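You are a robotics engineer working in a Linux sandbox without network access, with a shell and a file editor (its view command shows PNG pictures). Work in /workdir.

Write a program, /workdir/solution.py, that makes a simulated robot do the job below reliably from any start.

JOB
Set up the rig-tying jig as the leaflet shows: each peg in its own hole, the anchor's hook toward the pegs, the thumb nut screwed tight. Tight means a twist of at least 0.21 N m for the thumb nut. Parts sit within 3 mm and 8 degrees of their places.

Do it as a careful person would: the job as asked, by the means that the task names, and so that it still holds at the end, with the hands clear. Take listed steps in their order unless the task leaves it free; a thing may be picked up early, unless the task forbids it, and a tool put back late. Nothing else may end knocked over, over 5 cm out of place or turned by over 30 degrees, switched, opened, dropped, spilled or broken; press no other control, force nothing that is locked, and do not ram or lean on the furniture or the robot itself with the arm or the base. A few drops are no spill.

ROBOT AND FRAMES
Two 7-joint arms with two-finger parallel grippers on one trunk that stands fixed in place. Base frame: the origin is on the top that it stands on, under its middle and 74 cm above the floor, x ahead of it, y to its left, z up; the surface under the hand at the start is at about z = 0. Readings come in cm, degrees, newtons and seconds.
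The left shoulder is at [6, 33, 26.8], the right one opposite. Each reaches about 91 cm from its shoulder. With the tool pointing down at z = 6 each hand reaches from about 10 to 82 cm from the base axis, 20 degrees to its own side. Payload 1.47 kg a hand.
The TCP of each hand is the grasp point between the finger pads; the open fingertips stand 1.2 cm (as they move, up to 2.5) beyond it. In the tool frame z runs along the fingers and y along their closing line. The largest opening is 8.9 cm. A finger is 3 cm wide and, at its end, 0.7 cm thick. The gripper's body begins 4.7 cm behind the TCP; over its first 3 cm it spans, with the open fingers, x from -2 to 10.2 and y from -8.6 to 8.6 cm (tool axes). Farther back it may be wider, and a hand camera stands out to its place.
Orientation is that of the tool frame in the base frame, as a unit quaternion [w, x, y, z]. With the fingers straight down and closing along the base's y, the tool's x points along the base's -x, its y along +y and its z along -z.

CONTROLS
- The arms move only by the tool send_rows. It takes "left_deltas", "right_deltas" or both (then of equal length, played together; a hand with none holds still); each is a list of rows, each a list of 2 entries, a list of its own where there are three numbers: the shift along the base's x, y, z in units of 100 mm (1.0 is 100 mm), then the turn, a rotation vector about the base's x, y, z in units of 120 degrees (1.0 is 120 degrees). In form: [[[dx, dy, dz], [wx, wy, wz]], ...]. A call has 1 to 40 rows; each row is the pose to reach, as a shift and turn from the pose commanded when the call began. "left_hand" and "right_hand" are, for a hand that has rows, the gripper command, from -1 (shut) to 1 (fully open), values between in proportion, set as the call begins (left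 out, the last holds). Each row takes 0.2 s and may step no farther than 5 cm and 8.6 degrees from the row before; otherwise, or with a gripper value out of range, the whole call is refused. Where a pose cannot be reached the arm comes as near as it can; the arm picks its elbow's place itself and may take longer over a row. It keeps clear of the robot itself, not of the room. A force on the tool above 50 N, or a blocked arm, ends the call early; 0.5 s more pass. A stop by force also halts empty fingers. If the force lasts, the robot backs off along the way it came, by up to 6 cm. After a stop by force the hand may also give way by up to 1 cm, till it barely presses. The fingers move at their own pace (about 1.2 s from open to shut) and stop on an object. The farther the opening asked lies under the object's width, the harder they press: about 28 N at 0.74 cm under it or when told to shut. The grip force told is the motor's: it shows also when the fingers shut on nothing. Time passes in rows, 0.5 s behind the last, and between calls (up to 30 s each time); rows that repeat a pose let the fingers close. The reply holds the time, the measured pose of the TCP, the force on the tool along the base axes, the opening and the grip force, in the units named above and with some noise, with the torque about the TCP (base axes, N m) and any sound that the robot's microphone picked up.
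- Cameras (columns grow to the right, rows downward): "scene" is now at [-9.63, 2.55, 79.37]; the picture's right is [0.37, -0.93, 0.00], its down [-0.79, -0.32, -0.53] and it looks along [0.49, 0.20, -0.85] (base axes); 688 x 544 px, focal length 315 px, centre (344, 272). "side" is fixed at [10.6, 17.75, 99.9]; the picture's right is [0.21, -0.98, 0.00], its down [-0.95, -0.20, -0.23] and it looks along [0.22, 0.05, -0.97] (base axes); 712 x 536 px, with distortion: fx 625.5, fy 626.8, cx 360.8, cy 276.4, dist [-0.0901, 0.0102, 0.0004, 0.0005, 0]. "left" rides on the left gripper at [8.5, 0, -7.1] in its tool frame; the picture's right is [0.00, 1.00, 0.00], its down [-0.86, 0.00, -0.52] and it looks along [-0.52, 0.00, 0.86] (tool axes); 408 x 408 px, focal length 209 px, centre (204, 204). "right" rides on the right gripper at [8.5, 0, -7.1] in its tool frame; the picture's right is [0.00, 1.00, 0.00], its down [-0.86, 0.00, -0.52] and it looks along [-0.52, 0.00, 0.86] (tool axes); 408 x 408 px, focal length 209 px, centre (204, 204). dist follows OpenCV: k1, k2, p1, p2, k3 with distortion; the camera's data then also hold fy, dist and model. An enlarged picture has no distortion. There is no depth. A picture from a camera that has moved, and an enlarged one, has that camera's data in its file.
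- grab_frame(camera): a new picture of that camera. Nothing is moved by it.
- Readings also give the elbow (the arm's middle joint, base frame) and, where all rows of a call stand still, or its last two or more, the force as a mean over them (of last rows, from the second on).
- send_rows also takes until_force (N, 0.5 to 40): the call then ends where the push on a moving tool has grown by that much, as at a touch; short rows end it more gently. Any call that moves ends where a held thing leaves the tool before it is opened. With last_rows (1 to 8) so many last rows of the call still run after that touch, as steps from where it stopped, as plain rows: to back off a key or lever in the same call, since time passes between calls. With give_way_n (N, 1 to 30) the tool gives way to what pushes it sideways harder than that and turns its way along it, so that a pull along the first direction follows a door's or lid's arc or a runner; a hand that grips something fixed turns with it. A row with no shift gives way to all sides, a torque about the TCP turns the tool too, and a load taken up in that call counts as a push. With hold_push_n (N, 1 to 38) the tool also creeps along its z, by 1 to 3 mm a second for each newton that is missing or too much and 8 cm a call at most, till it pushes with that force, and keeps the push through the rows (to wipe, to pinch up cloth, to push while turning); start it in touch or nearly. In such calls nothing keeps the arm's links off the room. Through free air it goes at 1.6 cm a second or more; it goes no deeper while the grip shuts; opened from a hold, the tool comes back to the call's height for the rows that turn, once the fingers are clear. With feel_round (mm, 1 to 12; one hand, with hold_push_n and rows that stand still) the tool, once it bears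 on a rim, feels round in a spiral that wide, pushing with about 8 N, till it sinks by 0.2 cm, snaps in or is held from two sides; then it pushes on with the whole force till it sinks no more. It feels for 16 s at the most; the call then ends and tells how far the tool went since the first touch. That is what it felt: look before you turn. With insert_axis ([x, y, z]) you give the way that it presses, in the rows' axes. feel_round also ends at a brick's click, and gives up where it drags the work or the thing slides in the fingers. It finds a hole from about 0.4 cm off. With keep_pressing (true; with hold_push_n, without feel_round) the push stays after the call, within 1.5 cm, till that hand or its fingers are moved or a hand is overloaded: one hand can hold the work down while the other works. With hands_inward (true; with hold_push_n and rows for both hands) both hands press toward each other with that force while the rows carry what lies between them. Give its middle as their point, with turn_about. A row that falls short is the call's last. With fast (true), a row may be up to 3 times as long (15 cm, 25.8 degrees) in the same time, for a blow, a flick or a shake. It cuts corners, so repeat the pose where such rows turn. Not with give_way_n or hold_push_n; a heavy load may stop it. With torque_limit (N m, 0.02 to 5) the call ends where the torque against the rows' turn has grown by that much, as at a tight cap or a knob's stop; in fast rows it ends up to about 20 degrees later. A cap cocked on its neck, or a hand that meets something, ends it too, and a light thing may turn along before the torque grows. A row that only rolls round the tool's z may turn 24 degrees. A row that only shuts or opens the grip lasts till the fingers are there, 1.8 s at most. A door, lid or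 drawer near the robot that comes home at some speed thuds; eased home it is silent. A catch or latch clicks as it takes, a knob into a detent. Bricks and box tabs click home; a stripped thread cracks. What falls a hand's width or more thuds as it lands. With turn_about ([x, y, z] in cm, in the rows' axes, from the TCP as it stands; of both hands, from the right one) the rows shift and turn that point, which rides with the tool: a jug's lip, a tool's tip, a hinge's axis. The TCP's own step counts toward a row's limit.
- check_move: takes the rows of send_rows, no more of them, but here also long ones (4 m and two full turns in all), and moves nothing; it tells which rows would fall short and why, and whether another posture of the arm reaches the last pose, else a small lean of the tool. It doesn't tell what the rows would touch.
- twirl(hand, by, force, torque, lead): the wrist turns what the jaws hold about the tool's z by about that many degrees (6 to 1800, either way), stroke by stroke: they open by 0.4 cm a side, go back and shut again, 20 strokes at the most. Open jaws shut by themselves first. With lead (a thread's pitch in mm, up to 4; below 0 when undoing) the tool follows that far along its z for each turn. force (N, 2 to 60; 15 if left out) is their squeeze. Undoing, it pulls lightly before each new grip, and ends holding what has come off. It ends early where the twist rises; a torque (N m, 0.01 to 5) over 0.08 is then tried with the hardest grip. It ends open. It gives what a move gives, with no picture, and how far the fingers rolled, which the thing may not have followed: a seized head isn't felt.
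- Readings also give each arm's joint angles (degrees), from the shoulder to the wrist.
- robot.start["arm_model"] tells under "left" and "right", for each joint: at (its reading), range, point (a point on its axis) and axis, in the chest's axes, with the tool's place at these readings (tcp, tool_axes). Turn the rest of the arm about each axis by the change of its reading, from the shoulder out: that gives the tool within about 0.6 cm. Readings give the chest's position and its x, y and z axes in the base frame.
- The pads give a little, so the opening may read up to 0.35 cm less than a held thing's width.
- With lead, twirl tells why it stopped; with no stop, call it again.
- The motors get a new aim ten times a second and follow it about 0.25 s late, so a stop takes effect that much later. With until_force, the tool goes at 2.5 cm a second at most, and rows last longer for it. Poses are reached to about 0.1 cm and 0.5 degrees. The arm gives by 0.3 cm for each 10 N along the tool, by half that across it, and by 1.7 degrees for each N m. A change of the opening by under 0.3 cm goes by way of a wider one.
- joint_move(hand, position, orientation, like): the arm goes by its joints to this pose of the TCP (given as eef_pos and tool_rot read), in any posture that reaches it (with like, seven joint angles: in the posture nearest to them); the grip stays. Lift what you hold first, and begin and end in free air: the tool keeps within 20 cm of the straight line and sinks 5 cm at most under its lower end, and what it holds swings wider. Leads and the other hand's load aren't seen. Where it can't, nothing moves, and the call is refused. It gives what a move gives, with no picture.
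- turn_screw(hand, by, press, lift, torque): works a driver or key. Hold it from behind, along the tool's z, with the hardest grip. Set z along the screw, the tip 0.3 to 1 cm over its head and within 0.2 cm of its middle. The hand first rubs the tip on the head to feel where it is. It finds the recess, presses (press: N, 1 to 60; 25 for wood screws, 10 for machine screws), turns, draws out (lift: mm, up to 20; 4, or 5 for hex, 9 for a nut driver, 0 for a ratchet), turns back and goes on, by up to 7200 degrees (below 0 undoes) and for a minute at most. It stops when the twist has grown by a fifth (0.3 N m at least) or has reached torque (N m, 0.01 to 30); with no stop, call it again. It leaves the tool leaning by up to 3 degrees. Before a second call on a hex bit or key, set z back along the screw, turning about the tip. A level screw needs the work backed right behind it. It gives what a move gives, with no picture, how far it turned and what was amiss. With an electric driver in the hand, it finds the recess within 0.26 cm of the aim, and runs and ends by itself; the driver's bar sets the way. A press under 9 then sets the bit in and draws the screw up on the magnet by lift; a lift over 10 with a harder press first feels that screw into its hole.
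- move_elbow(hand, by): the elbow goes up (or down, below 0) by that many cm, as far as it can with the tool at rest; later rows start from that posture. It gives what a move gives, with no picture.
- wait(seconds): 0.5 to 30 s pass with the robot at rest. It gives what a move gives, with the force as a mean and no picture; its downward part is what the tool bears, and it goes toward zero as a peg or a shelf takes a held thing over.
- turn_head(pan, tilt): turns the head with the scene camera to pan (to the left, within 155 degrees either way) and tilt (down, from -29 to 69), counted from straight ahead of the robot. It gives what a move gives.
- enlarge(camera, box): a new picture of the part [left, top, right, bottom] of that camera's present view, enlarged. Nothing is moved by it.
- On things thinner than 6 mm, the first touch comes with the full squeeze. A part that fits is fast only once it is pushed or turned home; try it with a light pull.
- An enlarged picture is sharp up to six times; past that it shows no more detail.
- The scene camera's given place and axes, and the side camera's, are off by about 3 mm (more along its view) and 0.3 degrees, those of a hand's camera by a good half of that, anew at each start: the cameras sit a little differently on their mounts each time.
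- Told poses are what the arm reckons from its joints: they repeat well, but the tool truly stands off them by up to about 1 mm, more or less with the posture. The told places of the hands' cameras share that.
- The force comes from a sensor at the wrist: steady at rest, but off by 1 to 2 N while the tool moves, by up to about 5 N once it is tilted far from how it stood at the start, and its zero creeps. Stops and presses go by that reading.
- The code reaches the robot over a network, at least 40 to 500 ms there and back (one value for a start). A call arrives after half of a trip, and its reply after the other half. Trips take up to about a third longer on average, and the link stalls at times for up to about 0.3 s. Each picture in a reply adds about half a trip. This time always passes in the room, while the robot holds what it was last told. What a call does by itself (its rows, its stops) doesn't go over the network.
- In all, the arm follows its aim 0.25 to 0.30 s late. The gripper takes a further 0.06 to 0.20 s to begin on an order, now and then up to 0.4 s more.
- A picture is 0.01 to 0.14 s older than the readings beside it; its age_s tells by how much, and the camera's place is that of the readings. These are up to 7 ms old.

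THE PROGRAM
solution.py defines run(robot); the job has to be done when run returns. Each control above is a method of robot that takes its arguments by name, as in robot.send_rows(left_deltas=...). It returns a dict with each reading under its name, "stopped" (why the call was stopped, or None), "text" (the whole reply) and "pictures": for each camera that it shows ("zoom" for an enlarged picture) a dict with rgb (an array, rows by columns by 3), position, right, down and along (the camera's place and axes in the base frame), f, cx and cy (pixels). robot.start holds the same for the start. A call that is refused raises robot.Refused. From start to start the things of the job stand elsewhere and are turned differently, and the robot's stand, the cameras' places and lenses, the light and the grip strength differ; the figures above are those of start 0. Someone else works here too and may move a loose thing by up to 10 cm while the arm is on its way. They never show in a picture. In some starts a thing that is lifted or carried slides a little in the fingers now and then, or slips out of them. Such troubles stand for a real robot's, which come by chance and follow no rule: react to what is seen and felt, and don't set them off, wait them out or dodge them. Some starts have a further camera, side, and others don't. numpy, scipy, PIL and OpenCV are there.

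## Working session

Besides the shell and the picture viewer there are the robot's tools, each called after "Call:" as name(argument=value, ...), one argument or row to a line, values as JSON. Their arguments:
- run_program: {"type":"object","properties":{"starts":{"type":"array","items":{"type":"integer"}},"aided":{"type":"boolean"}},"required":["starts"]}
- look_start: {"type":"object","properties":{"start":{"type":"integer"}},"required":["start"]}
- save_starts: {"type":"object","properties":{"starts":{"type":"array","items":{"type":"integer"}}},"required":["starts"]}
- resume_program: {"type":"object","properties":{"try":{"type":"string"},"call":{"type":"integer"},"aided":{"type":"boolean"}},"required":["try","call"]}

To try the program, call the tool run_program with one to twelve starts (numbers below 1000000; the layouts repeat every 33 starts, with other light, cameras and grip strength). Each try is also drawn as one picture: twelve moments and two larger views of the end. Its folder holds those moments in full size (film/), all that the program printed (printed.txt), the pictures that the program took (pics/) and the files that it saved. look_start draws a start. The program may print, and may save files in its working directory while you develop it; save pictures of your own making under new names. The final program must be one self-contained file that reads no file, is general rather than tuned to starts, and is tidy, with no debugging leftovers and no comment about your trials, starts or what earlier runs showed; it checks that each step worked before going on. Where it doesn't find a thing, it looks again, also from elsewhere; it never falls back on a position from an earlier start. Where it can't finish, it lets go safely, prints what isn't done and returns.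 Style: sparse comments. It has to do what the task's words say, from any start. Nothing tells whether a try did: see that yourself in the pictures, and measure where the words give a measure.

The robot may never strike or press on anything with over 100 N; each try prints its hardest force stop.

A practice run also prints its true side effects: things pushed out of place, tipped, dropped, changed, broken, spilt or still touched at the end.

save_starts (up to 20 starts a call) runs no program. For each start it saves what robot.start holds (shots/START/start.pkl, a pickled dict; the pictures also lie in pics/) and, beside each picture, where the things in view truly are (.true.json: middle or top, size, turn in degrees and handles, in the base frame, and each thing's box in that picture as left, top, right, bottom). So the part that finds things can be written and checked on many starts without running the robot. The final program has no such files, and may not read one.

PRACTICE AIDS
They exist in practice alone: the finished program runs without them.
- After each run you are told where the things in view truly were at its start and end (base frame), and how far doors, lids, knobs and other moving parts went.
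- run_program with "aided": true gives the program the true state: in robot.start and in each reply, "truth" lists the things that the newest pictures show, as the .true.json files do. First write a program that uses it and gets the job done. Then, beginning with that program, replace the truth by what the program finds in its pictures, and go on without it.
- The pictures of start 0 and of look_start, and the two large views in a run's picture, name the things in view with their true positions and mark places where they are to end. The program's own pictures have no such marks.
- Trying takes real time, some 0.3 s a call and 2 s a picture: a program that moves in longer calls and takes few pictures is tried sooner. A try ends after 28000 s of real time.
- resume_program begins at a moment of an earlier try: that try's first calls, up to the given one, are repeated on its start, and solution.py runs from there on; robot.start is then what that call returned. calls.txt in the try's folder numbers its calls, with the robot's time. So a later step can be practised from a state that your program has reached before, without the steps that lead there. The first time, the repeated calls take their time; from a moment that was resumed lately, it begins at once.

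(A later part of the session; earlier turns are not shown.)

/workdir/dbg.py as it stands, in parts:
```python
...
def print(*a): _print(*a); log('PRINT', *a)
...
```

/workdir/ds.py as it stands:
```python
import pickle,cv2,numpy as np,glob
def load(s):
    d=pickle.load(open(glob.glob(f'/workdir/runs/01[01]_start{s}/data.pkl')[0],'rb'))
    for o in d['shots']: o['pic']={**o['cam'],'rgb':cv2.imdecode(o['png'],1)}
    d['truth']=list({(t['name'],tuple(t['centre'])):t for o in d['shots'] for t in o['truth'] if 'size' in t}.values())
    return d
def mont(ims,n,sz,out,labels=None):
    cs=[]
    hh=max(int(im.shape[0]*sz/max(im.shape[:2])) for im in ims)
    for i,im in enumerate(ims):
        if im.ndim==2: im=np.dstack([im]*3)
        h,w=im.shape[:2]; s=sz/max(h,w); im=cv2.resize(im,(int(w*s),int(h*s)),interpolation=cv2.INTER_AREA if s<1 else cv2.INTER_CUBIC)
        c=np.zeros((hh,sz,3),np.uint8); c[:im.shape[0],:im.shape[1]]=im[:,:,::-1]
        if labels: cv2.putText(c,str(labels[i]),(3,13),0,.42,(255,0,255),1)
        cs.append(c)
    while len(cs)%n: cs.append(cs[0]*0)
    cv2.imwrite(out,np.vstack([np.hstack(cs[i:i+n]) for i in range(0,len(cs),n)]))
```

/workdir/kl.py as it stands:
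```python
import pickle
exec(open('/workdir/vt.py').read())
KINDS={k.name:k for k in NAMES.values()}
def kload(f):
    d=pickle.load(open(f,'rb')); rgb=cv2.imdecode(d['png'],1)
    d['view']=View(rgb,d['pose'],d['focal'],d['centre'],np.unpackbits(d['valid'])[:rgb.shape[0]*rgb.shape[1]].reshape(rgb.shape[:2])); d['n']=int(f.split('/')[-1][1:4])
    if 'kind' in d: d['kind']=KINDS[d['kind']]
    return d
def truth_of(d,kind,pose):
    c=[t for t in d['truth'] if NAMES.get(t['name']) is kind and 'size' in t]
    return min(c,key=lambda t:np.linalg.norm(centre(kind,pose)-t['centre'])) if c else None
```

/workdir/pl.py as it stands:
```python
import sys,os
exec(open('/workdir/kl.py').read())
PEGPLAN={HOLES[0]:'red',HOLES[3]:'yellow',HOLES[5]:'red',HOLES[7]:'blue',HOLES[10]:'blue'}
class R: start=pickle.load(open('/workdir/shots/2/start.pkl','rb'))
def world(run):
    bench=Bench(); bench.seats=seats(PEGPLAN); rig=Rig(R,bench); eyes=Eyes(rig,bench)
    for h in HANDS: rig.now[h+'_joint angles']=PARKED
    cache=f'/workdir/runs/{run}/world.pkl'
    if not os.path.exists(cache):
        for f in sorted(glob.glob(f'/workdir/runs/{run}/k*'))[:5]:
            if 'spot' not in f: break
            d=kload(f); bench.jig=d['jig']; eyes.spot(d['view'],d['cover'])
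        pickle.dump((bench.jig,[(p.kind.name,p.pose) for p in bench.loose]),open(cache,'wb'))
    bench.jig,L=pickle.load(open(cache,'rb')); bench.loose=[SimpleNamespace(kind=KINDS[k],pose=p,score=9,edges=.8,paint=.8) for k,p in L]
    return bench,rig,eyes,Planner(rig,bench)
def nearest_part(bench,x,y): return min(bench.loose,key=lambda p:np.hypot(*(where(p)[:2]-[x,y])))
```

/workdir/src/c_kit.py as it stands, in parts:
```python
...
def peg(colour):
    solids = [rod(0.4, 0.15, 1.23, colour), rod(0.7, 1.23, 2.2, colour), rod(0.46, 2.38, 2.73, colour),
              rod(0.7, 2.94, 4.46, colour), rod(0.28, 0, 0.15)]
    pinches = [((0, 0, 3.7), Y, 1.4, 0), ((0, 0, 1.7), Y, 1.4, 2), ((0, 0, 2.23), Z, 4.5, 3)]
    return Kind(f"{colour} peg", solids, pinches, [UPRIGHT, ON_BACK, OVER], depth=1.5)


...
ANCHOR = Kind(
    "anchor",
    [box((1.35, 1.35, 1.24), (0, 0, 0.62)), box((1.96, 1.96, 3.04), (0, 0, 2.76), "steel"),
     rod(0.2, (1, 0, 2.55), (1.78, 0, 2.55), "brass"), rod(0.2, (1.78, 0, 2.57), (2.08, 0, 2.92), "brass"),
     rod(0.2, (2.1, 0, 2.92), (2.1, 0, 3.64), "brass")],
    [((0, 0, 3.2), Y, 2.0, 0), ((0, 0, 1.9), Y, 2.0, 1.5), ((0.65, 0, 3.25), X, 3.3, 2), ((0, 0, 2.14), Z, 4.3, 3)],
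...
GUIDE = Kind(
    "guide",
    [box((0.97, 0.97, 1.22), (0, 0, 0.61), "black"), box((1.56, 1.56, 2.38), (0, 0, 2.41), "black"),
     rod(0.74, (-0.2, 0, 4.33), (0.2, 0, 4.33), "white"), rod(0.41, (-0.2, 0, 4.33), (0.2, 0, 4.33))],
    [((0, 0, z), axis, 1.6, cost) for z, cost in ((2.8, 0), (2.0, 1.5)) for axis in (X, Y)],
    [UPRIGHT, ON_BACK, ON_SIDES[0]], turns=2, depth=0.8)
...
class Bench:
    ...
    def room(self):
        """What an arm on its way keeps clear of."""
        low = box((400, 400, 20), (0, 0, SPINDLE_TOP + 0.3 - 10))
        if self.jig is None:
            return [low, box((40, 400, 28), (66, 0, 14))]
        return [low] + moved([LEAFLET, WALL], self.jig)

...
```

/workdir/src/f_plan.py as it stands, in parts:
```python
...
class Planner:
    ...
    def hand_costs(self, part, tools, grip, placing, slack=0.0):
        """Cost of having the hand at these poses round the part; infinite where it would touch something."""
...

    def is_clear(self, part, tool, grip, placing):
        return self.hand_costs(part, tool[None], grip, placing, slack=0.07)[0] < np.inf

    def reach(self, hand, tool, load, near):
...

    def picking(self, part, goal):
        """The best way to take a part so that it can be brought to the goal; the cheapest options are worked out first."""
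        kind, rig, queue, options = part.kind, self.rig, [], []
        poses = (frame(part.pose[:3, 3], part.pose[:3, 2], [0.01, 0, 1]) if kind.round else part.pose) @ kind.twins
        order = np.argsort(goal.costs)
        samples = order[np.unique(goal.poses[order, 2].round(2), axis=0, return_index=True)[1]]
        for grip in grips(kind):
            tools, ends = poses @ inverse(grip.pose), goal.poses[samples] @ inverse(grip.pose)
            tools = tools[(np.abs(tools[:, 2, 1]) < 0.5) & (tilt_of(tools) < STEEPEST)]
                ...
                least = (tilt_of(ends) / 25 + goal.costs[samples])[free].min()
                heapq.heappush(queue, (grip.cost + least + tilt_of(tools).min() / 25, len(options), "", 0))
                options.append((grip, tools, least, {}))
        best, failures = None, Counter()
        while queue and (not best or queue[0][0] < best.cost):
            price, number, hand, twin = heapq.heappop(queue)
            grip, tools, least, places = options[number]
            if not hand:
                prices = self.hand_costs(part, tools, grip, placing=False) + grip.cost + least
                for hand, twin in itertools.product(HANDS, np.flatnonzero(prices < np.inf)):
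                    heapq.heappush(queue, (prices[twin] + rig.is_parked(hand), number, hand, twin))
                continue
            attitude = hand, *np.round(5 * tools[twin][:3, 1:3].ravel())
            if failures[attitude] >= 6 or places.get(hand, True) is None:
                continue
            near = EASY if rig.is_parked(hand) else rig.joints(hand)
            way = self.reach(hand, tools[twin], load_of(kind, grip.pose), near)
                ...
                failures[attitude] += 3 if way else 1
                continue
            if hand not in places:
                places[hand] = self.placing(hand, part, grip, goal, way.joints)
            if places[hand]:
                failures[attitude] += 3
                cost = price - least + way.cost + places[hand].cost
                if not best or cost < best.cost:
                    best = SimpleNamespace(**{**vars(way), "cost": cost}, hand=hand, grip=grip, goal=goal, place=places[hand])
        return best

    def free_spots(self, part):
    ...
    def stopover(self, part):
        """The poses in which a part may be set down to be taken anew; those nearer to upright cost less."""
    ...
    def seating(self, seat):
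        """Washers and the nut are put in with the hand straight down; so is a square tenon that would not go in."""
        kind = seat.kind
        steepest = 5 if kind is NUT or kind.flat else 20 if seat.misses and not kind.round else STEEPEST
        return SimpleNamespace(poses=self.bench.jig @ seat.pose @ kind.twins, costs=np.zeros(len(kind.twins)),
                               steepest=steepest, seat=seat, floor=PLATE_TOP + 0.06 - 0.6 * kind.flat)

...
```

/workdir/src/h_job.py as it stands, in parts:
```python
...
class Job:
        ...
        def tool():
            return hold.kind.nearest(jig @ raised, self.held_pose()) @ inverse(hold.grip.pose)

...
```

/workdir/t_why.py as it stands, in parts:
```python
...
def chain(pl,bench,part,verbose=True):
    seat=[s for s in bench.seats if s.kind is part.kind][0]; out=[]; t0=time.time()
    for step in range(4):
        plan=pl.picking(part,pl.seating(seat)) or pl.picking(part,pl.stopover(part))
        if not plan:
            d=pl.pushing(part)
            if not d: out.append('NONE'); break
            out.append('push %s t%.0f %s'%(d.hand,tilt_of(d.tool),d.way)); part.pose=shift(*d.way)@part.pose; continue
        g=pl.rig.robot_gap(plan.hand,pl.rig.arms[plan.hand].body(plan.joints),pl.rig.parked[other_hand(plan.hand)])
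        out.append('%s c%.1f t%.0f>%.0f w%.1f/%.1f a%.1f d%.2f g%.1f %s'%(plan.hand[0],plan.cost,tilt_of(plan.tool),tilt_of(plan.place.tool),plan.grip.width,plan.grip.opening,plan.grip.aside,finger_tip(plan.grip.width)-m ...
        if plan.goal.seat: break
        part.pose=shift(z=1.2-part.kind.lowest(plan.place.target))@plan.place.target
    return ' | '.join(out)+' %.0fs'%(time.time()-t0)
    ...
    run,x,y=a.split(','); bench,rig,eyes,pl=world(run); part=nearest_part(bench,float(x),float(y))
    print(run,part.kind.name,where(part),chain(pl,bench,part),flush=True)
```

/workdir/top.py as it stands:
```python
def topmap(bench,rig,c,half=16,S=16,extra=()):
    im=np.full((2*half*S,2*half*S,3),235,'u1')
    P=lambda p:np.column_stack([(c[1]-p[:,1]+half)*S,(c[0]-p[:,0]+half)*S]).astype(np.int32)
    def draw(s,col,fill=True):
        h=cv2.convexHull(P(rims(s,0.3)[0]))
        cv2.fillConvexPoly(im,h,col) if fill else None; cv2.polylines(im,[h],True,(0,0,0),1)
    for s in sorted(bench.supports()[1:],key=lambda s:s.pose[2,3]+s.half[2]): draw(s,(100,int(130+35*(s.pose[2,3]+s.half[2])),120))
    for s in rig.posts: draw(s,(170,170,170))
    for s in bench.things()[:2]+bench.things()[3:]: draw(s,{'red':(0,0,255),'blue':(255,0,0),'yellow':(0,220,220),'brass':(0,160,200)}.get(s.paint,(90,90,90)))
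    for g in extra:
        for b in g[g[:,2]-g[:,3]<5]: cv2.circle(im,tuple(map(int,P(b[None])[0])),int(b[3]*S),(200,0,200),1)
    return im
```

View /workdir/v/a.png

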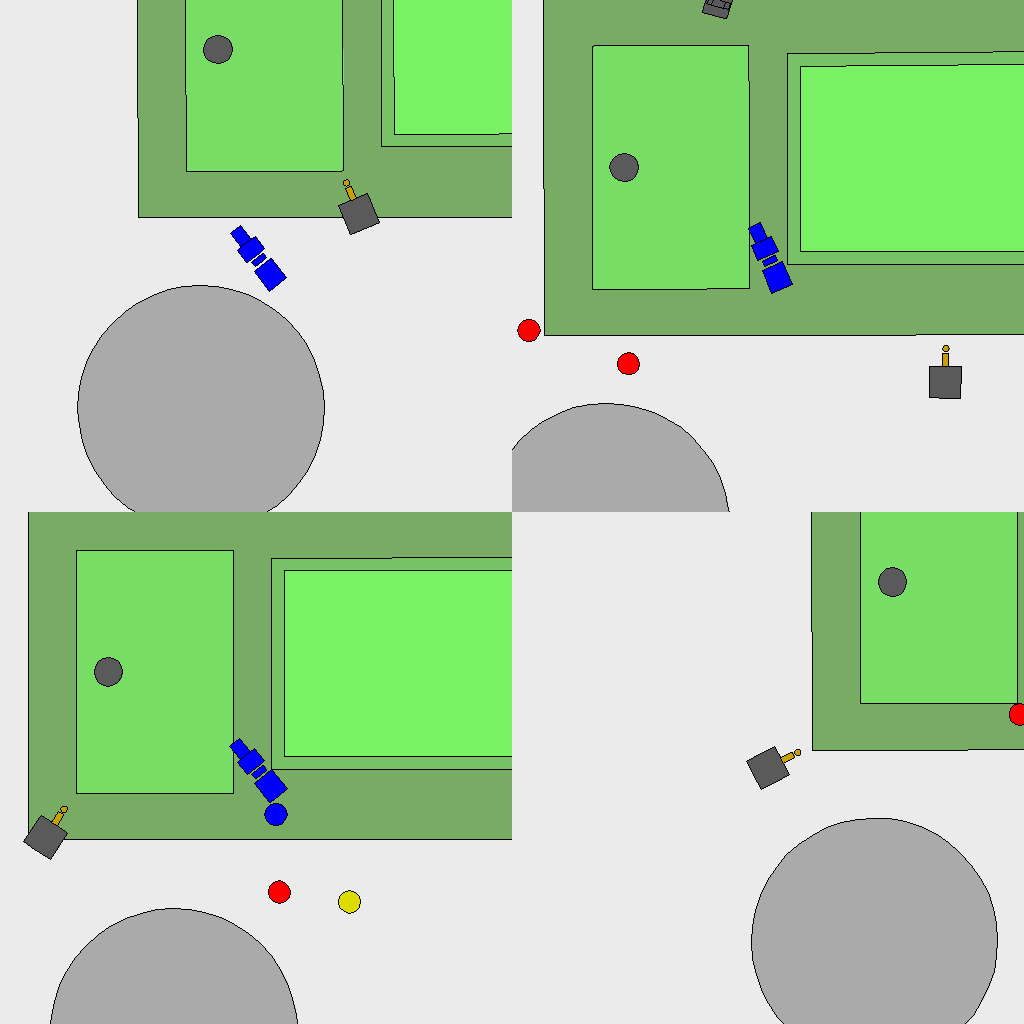

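```bash
cd /workdir && cat t_syn.py; cat vt.py | head -40; for s in 13 15 17; do grep -n "DRAG\|PRINT" runs/014_start$s/log.txt | head -12; done
```

```text
import sys
seed=int(sys.argv[1]); N=int(sys.argv[2]); __name__='x'
exec(open('/workdir/t_why.py').read())
rng=np.random.default_rng(seed)
n=0
while n<N:
    bench,rig,eyes,pl=world(['012_start9','012_start2'][n%2]); bench.loose=[]
    kind=[PEGS['red'],PEGS['red'],ANCHOR,GUIDE,NUT,SPOOL][rng.integers(6)]; ri=rng.integers(len(kind.rests))
    pose=turn(Z,rng.uniform(0,360))@kind.rests[ri]
    p=np.array([rng.uniform(15,19),rng.uniform(22,44),0]); pose[:3,3]=p-pose[:3,:3]@kind.middle; pose[2,3]-=kind.lowest(pose)
    if np.hypot(*(p[:2]-[6,33]))<11 or distance(bench.supports()[1],carry(pose,kind.edge)).min()<0: continue
    part=SimpleNamespace(kind=kind,pose=pose); bench.loose=[part]; n+=1
    print(n%2,kind.name,ri,p[:2],'%.0f'%heading(pose[:3,2]),chain(pl,bench,part),flush=True)
import os; os.environ['OPENBLAS_NUM_THREADS']='1'
import time,glob
exec(''.join(open(f).read() for f in sorted(glob.glob('/workdir/src/*.py'))))
import ds
np.set_printoptions(precision=2,suppress=True,linewidth=170)
NAMES={'hook anchor':ANCHOR,'line guide':GUIDE,'felt pad':FELT,'brake disc':DISC,'leader spool':SPOOL,'thumb nut':NUT,'red peg':PEGS['red'],'blue peg':PEGS['blue'],'yellow peg':PEGS['yellow']}
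def centre(kind,pose): return carry(pose,kind.middle+[0.65*(kind is ANCHOR),0,0])
def draw(view,shape,pose,cover=(),point=None,reach=None,px=240):
    if reach is None: reach=shape.radius+.8; point=carry(pose,shape.middle)
    v=view.around(point,reach,px/2/reach); im=(255*(v.rgb/255.)**.75).astype('u1')
    _,p,n,l=shape.outline(pose,v,cover)
    for q in p[l>0.02]: cv2.circle(im,(int(q[0]*8),int(q[1]*8)),5,(0,255,255),-1,cv2.LINE_AA,3)
    return im
def mosaic(d):
    T=[o['pic'] for o in d['shots'] if o['tag']=='tile']; base=View.of([o['pic'] for o in d['shots'] if o['tag']=='scene'][-1]); z=5
    big=View(np.zeros((544*z,688*z,3),'u1'),base.pose,base.focal*z,(base.centre+.5)*z-.5,np.zeros((544*z,688*z),'u1'))
    for p in T:
        v=View.of(p); W=big.lens@big.pose[:3,:3].T@v.pose[:3,:3]@inverse(v.lens)
        m=cv2.warpPerspective(v.valid,W,tuple(big.size),flags=0); big.rgb[m>0]=cv2.warpPerspective(v.rgb,W,tuple(big.size),borderMode=1)[m>0]; big.valid|=m
    x,y,w,h=cv2.boundingRect(big.valid)
    return View(big.rgb[y:y+h,x:x+w].copy(),big.pose,big.focal,big.centre-[x,y],big.valid[y:y+h,x:x+w].copy())
def fingers(tool,w):
    tip=finger_tip(w); return moved([box((3.4,1.6,6),(0,s*(w/2+.75),tip-2.95)) for s in(1,-1)],tool)
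def cal(d):
    C=[o for o in d['shots'] if o['tag']=='cal']
    return calibrate([View.of(o['pic']) for o in C],[fingers(o['tool'],8.9) for o in C],d['jig'],[.2]*3+[.2]*3,[1,1,.02,.1,.1,2])
87: 155   287  DRAG ('right', array([-1.56, -1.25,  0.  ]), array([17.05, 29.88,  3.69]))
118: 193   379  DRAG ('right', array([-1.58, -1.23,  0.  ]), array([16.92, 29.56,  3.69]))
125: 206   419  DRAG ('right', array([-1.58, -1.23,  0.  ]), array([15.96, 28.19,  3.69]))
176: 272   586  DRAG ('right', array([-1.57, -1.23,  0.  ]), array([15.49, 27.89,  3.69]))
187: 295   645  DRAG ('right', array([1.57, 1.24, 0.  ]), array([15.1 , 27.76,  3.69]))
252: 389   830  DRAG ('right', array([-1.57, -1.24,  0.  ]), array([17.36, 30.6 ,  3.69]))
291: 435   938  DRAG ('right', array([-1.58, -1.23,  0.  ]), array([17.4 , 30.35,  3.69]))
310: 469  1028  DRAG None
311: 469  1028 PRINT Trying again: the blue peg can't be taken where it lies.
346: 516  1139  DRAG ('right', array([-1.56, -1.25,  0.  ]), array([17.37, 30.1 ,  3.69]))
377: 556  1235  DRAG ('right', array([-1.58, -1.23,  0.  ]), array([16.94, 29.85,  3.69]))
384: 570  1275  DRAG ('right', array([-1.58, -1.23,  0.  ]), array([16.95, 29.8 ,  3.69]))
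63: 132   303  DRAG None
64: 132   303 PRINT Trying again: the blue peg can't be taken where it lies.
104: 193   435  DRAG ('right', array([-1.54, -1.27,  0.  ]), array([23.3 , 27.58,  5.04]))
111: 202   470  DRAG ('right', array([-1.74, -0.99,  0.  ]), array([24.43, 27.89,  5.24]))
118: 210   500  DRAG ('right', array([-1.74, -0.99,  0.  ]), array([23.25, 27.22,  5.04]))
125: 218   531  DRAG ('right', array([-1.73, -1.  ,  0.  ]), array([23.25, 27.24,  5.04]))
132: 226   560  DRAG ('right', array([-1.73, -1.01,  0.  ]), array([23.24, 27.27,  5.04]))
139: 234   588  DRAG ('right', array([-1.72, -1.02,  0.  ]), array([23.22, 27.23,  5.04]))
146: 242   617  DRAG ('right', array([-1.72, -1.02,  0.  ]), array([23.21, 27.26,  5.04]))
153: 250   646  DRAG ('right', array([-1.72, -1.02,  0.  ]), array([23.17, 27.25,  5.04]))
160: 258   675  DRAG ('right', array([-1.7 , -1.05,  0.  ]), array([23.98, 27.75,  5.2 ]))
167: 266   705  DRAG ('right', array([-1.72, -1.02,  0.  ]), array([23.17, 27.23,  5.04]))
62: 126   248  DRAG ('right', array([-1.84, -0.79,  0.  ]), array([23.67, 22.81,  5.04]))
69: 135   279  DRAG ('right', array([-1.84, -0.77,  0.  ]), array([24.83, 23.24,  5.3 ]))
76: 143   309  DRAG ('right', array([-1.83, -0.82,  0.  ]), array([24.44, 23.14,  5.13]))
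83: 151   338  DRAG ('right', array([-1.85, -0.77,  0.  ]), array([24.81, 23.21,  5.27]))
89: 159   368  DRAG ('right', array([-1.85, -0.77,  0.  ]), array([24.84, 23.2 ,  5.26]))
95: 167   397  DRAG ('right', array([-1.85, -0.77,  0.  ]), array([24.84, 23.21,  5.26]))
102: 175   425  DRAG ('right', array([-1.84, -0.79,  0.  ]), array([23.61, 22.73,  5.04]))
109: 183   453  DRAG ('right', array([-1.84, -0.79,  0.  ]), array([23.61, 22.76,  5.04]))
116: 191   482  DRAG ('right', array([-1.84, -0.79,  0.  ]), array([23.62, 22.73,  5.04]))
123: 199   510  DRAG ('right', array([-1.85, -0.76,  0.  ]), array([24.76, 23.19,  5.28]))
130: 207   540  DRAG ('right', array([-1.84, -0.78,  0.  ]), array([23.61, 22.73,  5.04]))
137: 215   568  DRAG ('right', array([-1.84, -0.78,  0.  ]), array([23.58, 22.69,  5.04]))
```

```bash
cd /workdir && cat > t_dist.py <<'EOF'
import json,glob,numpy as np,cv2
exec(open('/workdir/pl.py').read()); exec(open('/workdir/top.py').read())
rows=[]
for s in range(20):
    T={}
    for f in glob.glob(f'shots/{s}/pics/*.true.json'):
        d=json.load(open(f))
        for t in (d if isinstance(d,list) else d.get('things',d.get('truth',[]))):
            p=t.get('centre') or t.get('middle') or t.get('top')
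            if p: T[(t['name'],round(p[0]),round(p[1]))]=t
    if s==0: print(list(T.values())[:3]); print({k[0] for k in T})
    jig=[t for k,t in T.items() if 'jig' in k[0] or 'plate' in k[0]]
    print(s,[ (k[0][:6],k[1],k[2],t.get('tilt')) for k,t in T.items() if k[0] in NAMES and k[0] not in ('felt pad','brake disc')])
EOF
python t_dist.py | cut -c1-420
```

```text
[{'name': 'red peg', 'centre': [39.2, 32.4, 3.5], 'size': [1.4, 1.4, 4.5], 'yaw': -93.0, 'tilt': 0, 'foot_top_z': [1.2, 5.7], 'box': [93, 168, 111, 185]}, {'name': 'blue peg', 'centre': [33.1, 59.3, 0.7], 'size': [1.4, 1.4, 4.5], 'yaw': 13.0, 'tilt': 90, 'foot_top_z': [-0.2, 1.6], 'box': [254, 126, 284, 140]}, {'name': 'yellow peg', 'centre': [45.5, 24.4, 3.5], 'size': [1.4, 1.4, 4.5], 'yaw': -34.0, 'tilt': 0, 'foot_
{'red peg', 'red boot sock', 'line guide', 'green peg', 'green bait towel', 'hook anchor', 'jig kit board', 'jig base', 'brake disc', 'felt pad', 'yellow reel cloth', 'leader spool', 'thumb nut', 'yellow peg', 'blue peg'}
0 [('red pe', 39, 32, 0), ('blue p', 33, 59, 90), ('yellow', 46, 24, 0), ('blue p', 47, 30, 0), ('hook a', 20, 26, 0), ('line g', 51, 24, 0), ('leader', 35, -2, 0), ('thumb ', 50, 19, 0)]
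1 [('red pe', 38, 9, 0), ('blue p', 43, 28, 0), ('yellow', 20, 30, 0), ('blue p', 39, 40, 0), ('red pe', 45, 8, 0), ('hook a', 20, 17, 0), ('line g', 24, 36, 0), ('leader', 46, 2, 0), ('thumb ', 31, -28, 0)]
2 [('red pe', 18, 49, 90), ('blue p', 48, 46, 0), ('yellow', 17, 39, 90), ('blue p', 36, 58, 0), ('red pe', 16, 17, 0), ('hook a', 43, 34, 0), ('line g', 17, 55, 90), ('leader', 18, 24, 20), ('thumb ', 48, 3, 0)]
3 [('red pe', 17, 20, 0), ('blue p', 43, 17, 0), ('yellow', 21, 29, 0), ('blue p', 39, 16, 0), ('red pe', 48, 30, 0), ('hook a', 50, 3, 0), ('line g', 14, 14, 0), ('leader', 38, -21, 0), ('thumb ', 39, -4, 0)]
4 [('red pe', 24, 33, 0), ('blue p', 39, 31, 0), ('yellow', 18, 48, 0), ('blue p', 40, 10, 0), ('red pe', 39, 43, 0), ('hook a', 44, 37, 0), ('line g', 47, 24, 0), ('leader', 44, -14, 0), ('thumb ', 20, 6, 0)]
5 [('red pe', 17, 10, 0), ('blue p', 40, 26, 0), ('yellow', 19, 32, 0), ('blue p', 45, 11, 0), ('red pe', 39, 4, 0), ('hook a', 27, 40, 90), ('line g', 49, 17, 0), ('leader', 17, -11, 14), ('thumb ', 47, -14, 0)]
6 [('red pe', 47, 10, 0), ('blue p', 48, 30, 0), ('yellow', 39, 11, 0), ('blue p', 21, 6, 0), ('red pe', 20, 1, 0), ('hook a', 47, 24, 0), ('line g', 48, -17, 0), ('leader', 42, 5, 0), ('thumb ', 49, -11, 0)]
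7 [('red pe', 14, 12, 0), ('blue p', 44, 46, 0), ('yellow', 19, 34, 0), ('blue p', 21, 29, 0), ('red pe', 20, 12, 0), ('line g', 48, 29, 0), ('leader', 16, -9, 0), ('thumb ', 32, -19, 0)]
8 [('red pe', 16, 21, 0), ('blue p', 32, 37, 0), ('yellow', 47, 18, 0), ('blue p', 47, 25, 0), ('red pe', 46, 22, 0), ('hook a', 37, 41, 90), ('line g', 42, 13, 0), ('leader', 31, -30, 0), ('thumb ', 43, -19, 0)]
9 [('red pe', 21, 24, 0), ('blue p', 49, 27, 0), ('yellow', 42, 23, 0), ('blue p', 44, 36, 0), ('red pe', 21, 11, 0), ('hook a', 18, 39, 180), ('line g', 42, -16, 0), ('leader', 16, -25, 0), ('thumb ', 15, -2, 0)]
10 [('red pe', 14, 20, 0), ('blue p', 17, 18, 90), ('yellow', 42, 28, 0), ('blue p', 40, 16, 0), ('red pe', 22, 8, 0), ('hook a', 49, 3, 0), ('line g', 39, -21, 0), ('leader', 16, -20, 0), ('thumb ', 44, -9, 0)]
11 [('red pe', 49, 21, 0), ('blue p', 47, 27, 0), ('yellow', 17, 26, 0), ('blue p', 43, 33, 0), ('red pe', 16, 2, 0), ('hook a', 16, -4, 0), ('line g', 49, 5, 0), ('leader', 32, -28, 0), ('thumb ', 30, -19, 0)]
12 [('red pe', 43, 28, 0), ('blue p', 45, 5, 0), ('yellow', 40, 6, 0), ('blue p', 40, 26, 0), ('red pe', 17, -4, 0), ('hook a', 22, 40, 90), ('line g', 20, 26, 0), ('leader', 43, -24, 0), ('thumb ', 48, 20, 0)]
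13 [('red pe', 48, 9, 0), ('blue p', 44, 25, 0), ('yellow', 47, 21, 0), ('blue p', 17, 30, 90), ('red pe', 39, 31, 0), ('hook a', 20, 24, 0), ('line g', 20, 9, 0), ('leader', 39, -24, 0), ('thumb ', 18, -11, 90)]
14 [('red pe', 17, 56, 0), ('blue p', 47, 49, 0), ('yellow', 18, 30, 0), ('blue p', 20, 37, 0), ('red pe', 15, 44, 0), ('hook a', 49, 45, 0), ('line g', 28, 57, 0), ('leader', 17, -1, 15), ('thumb ', 47, -1, 0)]
15 [('red pe', 16, 26, 0), ('blue p', 21, 27, 0), ('yellow', 15, 22, 0), ('blue p', 24, 28, 90), ('red pe', 47, 16, 0), ('hook a', 20, 41, 0), ('line g', 44, -8, 0), ('leader', 28, -27, 25), ('thumb ', 50, 5, 0)]
16 [('red pe', 13, 12, 0), ('blue p', 10, 22, 90), ('yellow', 39, 35, 0), ('blue p', 43, 20, 0), ('red pe', 15, 22, 0), ('hook a', 16, 17, 0), ('line g', 24, 38, 0), ('leader', 42, -21, 0), ('thumb ', 12, -18, 0)]
17 [('red pe', 17, 32, 0), ('blue p', 24, 23, 90), ('yellow', 46, 8, 0), ('blue p', 16, 4, 0), ('red pe', 20, 38, 0), ('hook a', 17, 12, 0), ('line g', 40, 26, 0), ('leader', 37, -28, 0), ('thumb ', 18, -8, 21)]
18 [('red pe', 41, 6, 0), ('blue p', 43, 39, 90), ('yellow', 19, 34, 0), ('blue p', 47, 3, 0), ('red pe', 51, 20, 0), ('hook a', 20, 22, 0), ('line g', 22, 11, 0), ('leader', 38, -22, 0), ('thumb ', 30, -30, 0)]
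19 [('red pe', 16, 15, 0), ('blue p', 41, 40, 0), ('yellow', 51, 20, 0), ('blue p', 41, 31, 0), ('red pe', 48, -2, 0), ('hook a', 33, 39, 106), ('line g', 18, 26, 0), ('leader', 16, -8, 0), ('thumb ', 33, -27, 0)]
```

```bash
cd /workdir && python - <<'EOF'
import re
p='src/f_plan.py'; s=open(p).read()
s=s.replace('''    def is_clear(self, part, tool, grip, placing):
        return self.hand_costs(part, tool[None], grip, placing, slack=0.07)[0] < np.inf
''','''    def is_clear(self, part, tool, grip, placing, slack=0.0):
        return self.hand_costs(part, tool[None], grip, placing, slack + 0.07)[0] < np.inf
''')
s=s.replace("    def picking(self, part, goal):","    def picking(self, part, goal, slack=0.0):")
s=s.replace("prices = self.hand_costs(part, tools, grip, placing=False) + grip.cost + least","prices = self.hand_costs(part, tools, grip, False, slack) + grip.cost + least")
s=s.replace('''best = SimpleNamespace(**{**vars(way), "cost": cost}, hand=hand, grip=grip, goal=goal, place=places[hand])
        return best
''','''best = SimpleNamespace(**{**vars(way), "cost": cost}, hand=hand, grip=grip, goal=goal, slack=slack,
                                           place=places[hand])
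        return best

    def taking(self, part, seat):
        """A grip that serves the seat; else one that serves to set the part down, if need be with little room."""
        return (self.picking(part, self.seating(seat)) or self.picking(part, self.stopover(part))
                or self.picking(part, self.stopover(part), slack=0.1))
''')
open(p,'w').write(s)
p='src/c_kit.py'; s=open(p).read()
s=s.replace("pinches = [((0, 0, 3.7), Y, 1.4, 0), ((0, 0, 1.7), Y, 1.4, 2), ((0, 0, 2.23), Z, 4.5, 3)]","pinches = [((0, 0, 3.7), Y, 1.4, 0), ((0, 0, 1.7), Y, 1.4, 2), ((0, 0, 2.23), Z, 4.5, 3), ((0, 0, 4.15), Y, 1.4, 4)]")
open(p,'w').write(s)
p='t_why.py'; s=open(p).read()
s=s.replace("plan=pl.picking(part,pl.seating(seat)) or pl.picking(part,pl.stopover(part))","plan=pl.taking(part,seat)")
s=s.replace("out.append('%s c%.1f","out.append('SLACK '*bool(plan.slack)+'%s c%.1f")
s=s.replace("    print(run,part.kind.name","    bench.loose=[p for p in bench.loose if p is part or part.kind is ANCHOR or p.kind not in (ANCHOR,GUIDE)]\n    if 'ALONE' in os.environ: bench.loose=[part]\n    print(run,part.kind.name")
open(p,'w').write(s)
EOF
python t_why.py 012_start13,16.7,29.6 012_start17,24.1,23 014_start15,23.6,27.8 & ALONE=1 python t_why.py 014_start15,23.6,27.8  012_start9,18,39.7; wait
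```

```text
014_start15 blue peg [23.69 27.87  1.9 ] r c19.4 t60>30 w1.4/2.1 a-1.0 d0.35 g3.2 SEAT 2s
012_start9 anchor [18.03 39.66  2.14] l c43.0 t45>45 w2.0/3.6 a1.0 d0.50 g3.7 z-1+0.00 | r c18.9 t45>45 w2.0/3.6 a-0.7 d0.80 g8.9 z0+0.25 | l c7.9 t45>45 w2.0/3.6 a-0.7 d0.50 g9.5 SEAT 10s
012_start13 blue peg [16.74 29.56  0.7 ] SLACK l c18.5 t45>45 w1.4/2.1 a-1.0 d0.35 g4.0 z0+0.00 | l c9.1 t30>60 w1.4/3.0 a1.0 d0.50 g7.2 SEAT 19s
012_start17 blue peg [24.1  22.93  1.9 ] SLACK r c11.1 t0>0 w1.4/2.1 a1.0 d0.50 g7.2 z0+0.00 | r c9.0 t45>45 w1.4/3.0 a-1.0 d0.50 g10.0 SEAT 19s
014_start15 blue peg [23.69 27.87  1.9 ] NONE 18s
```

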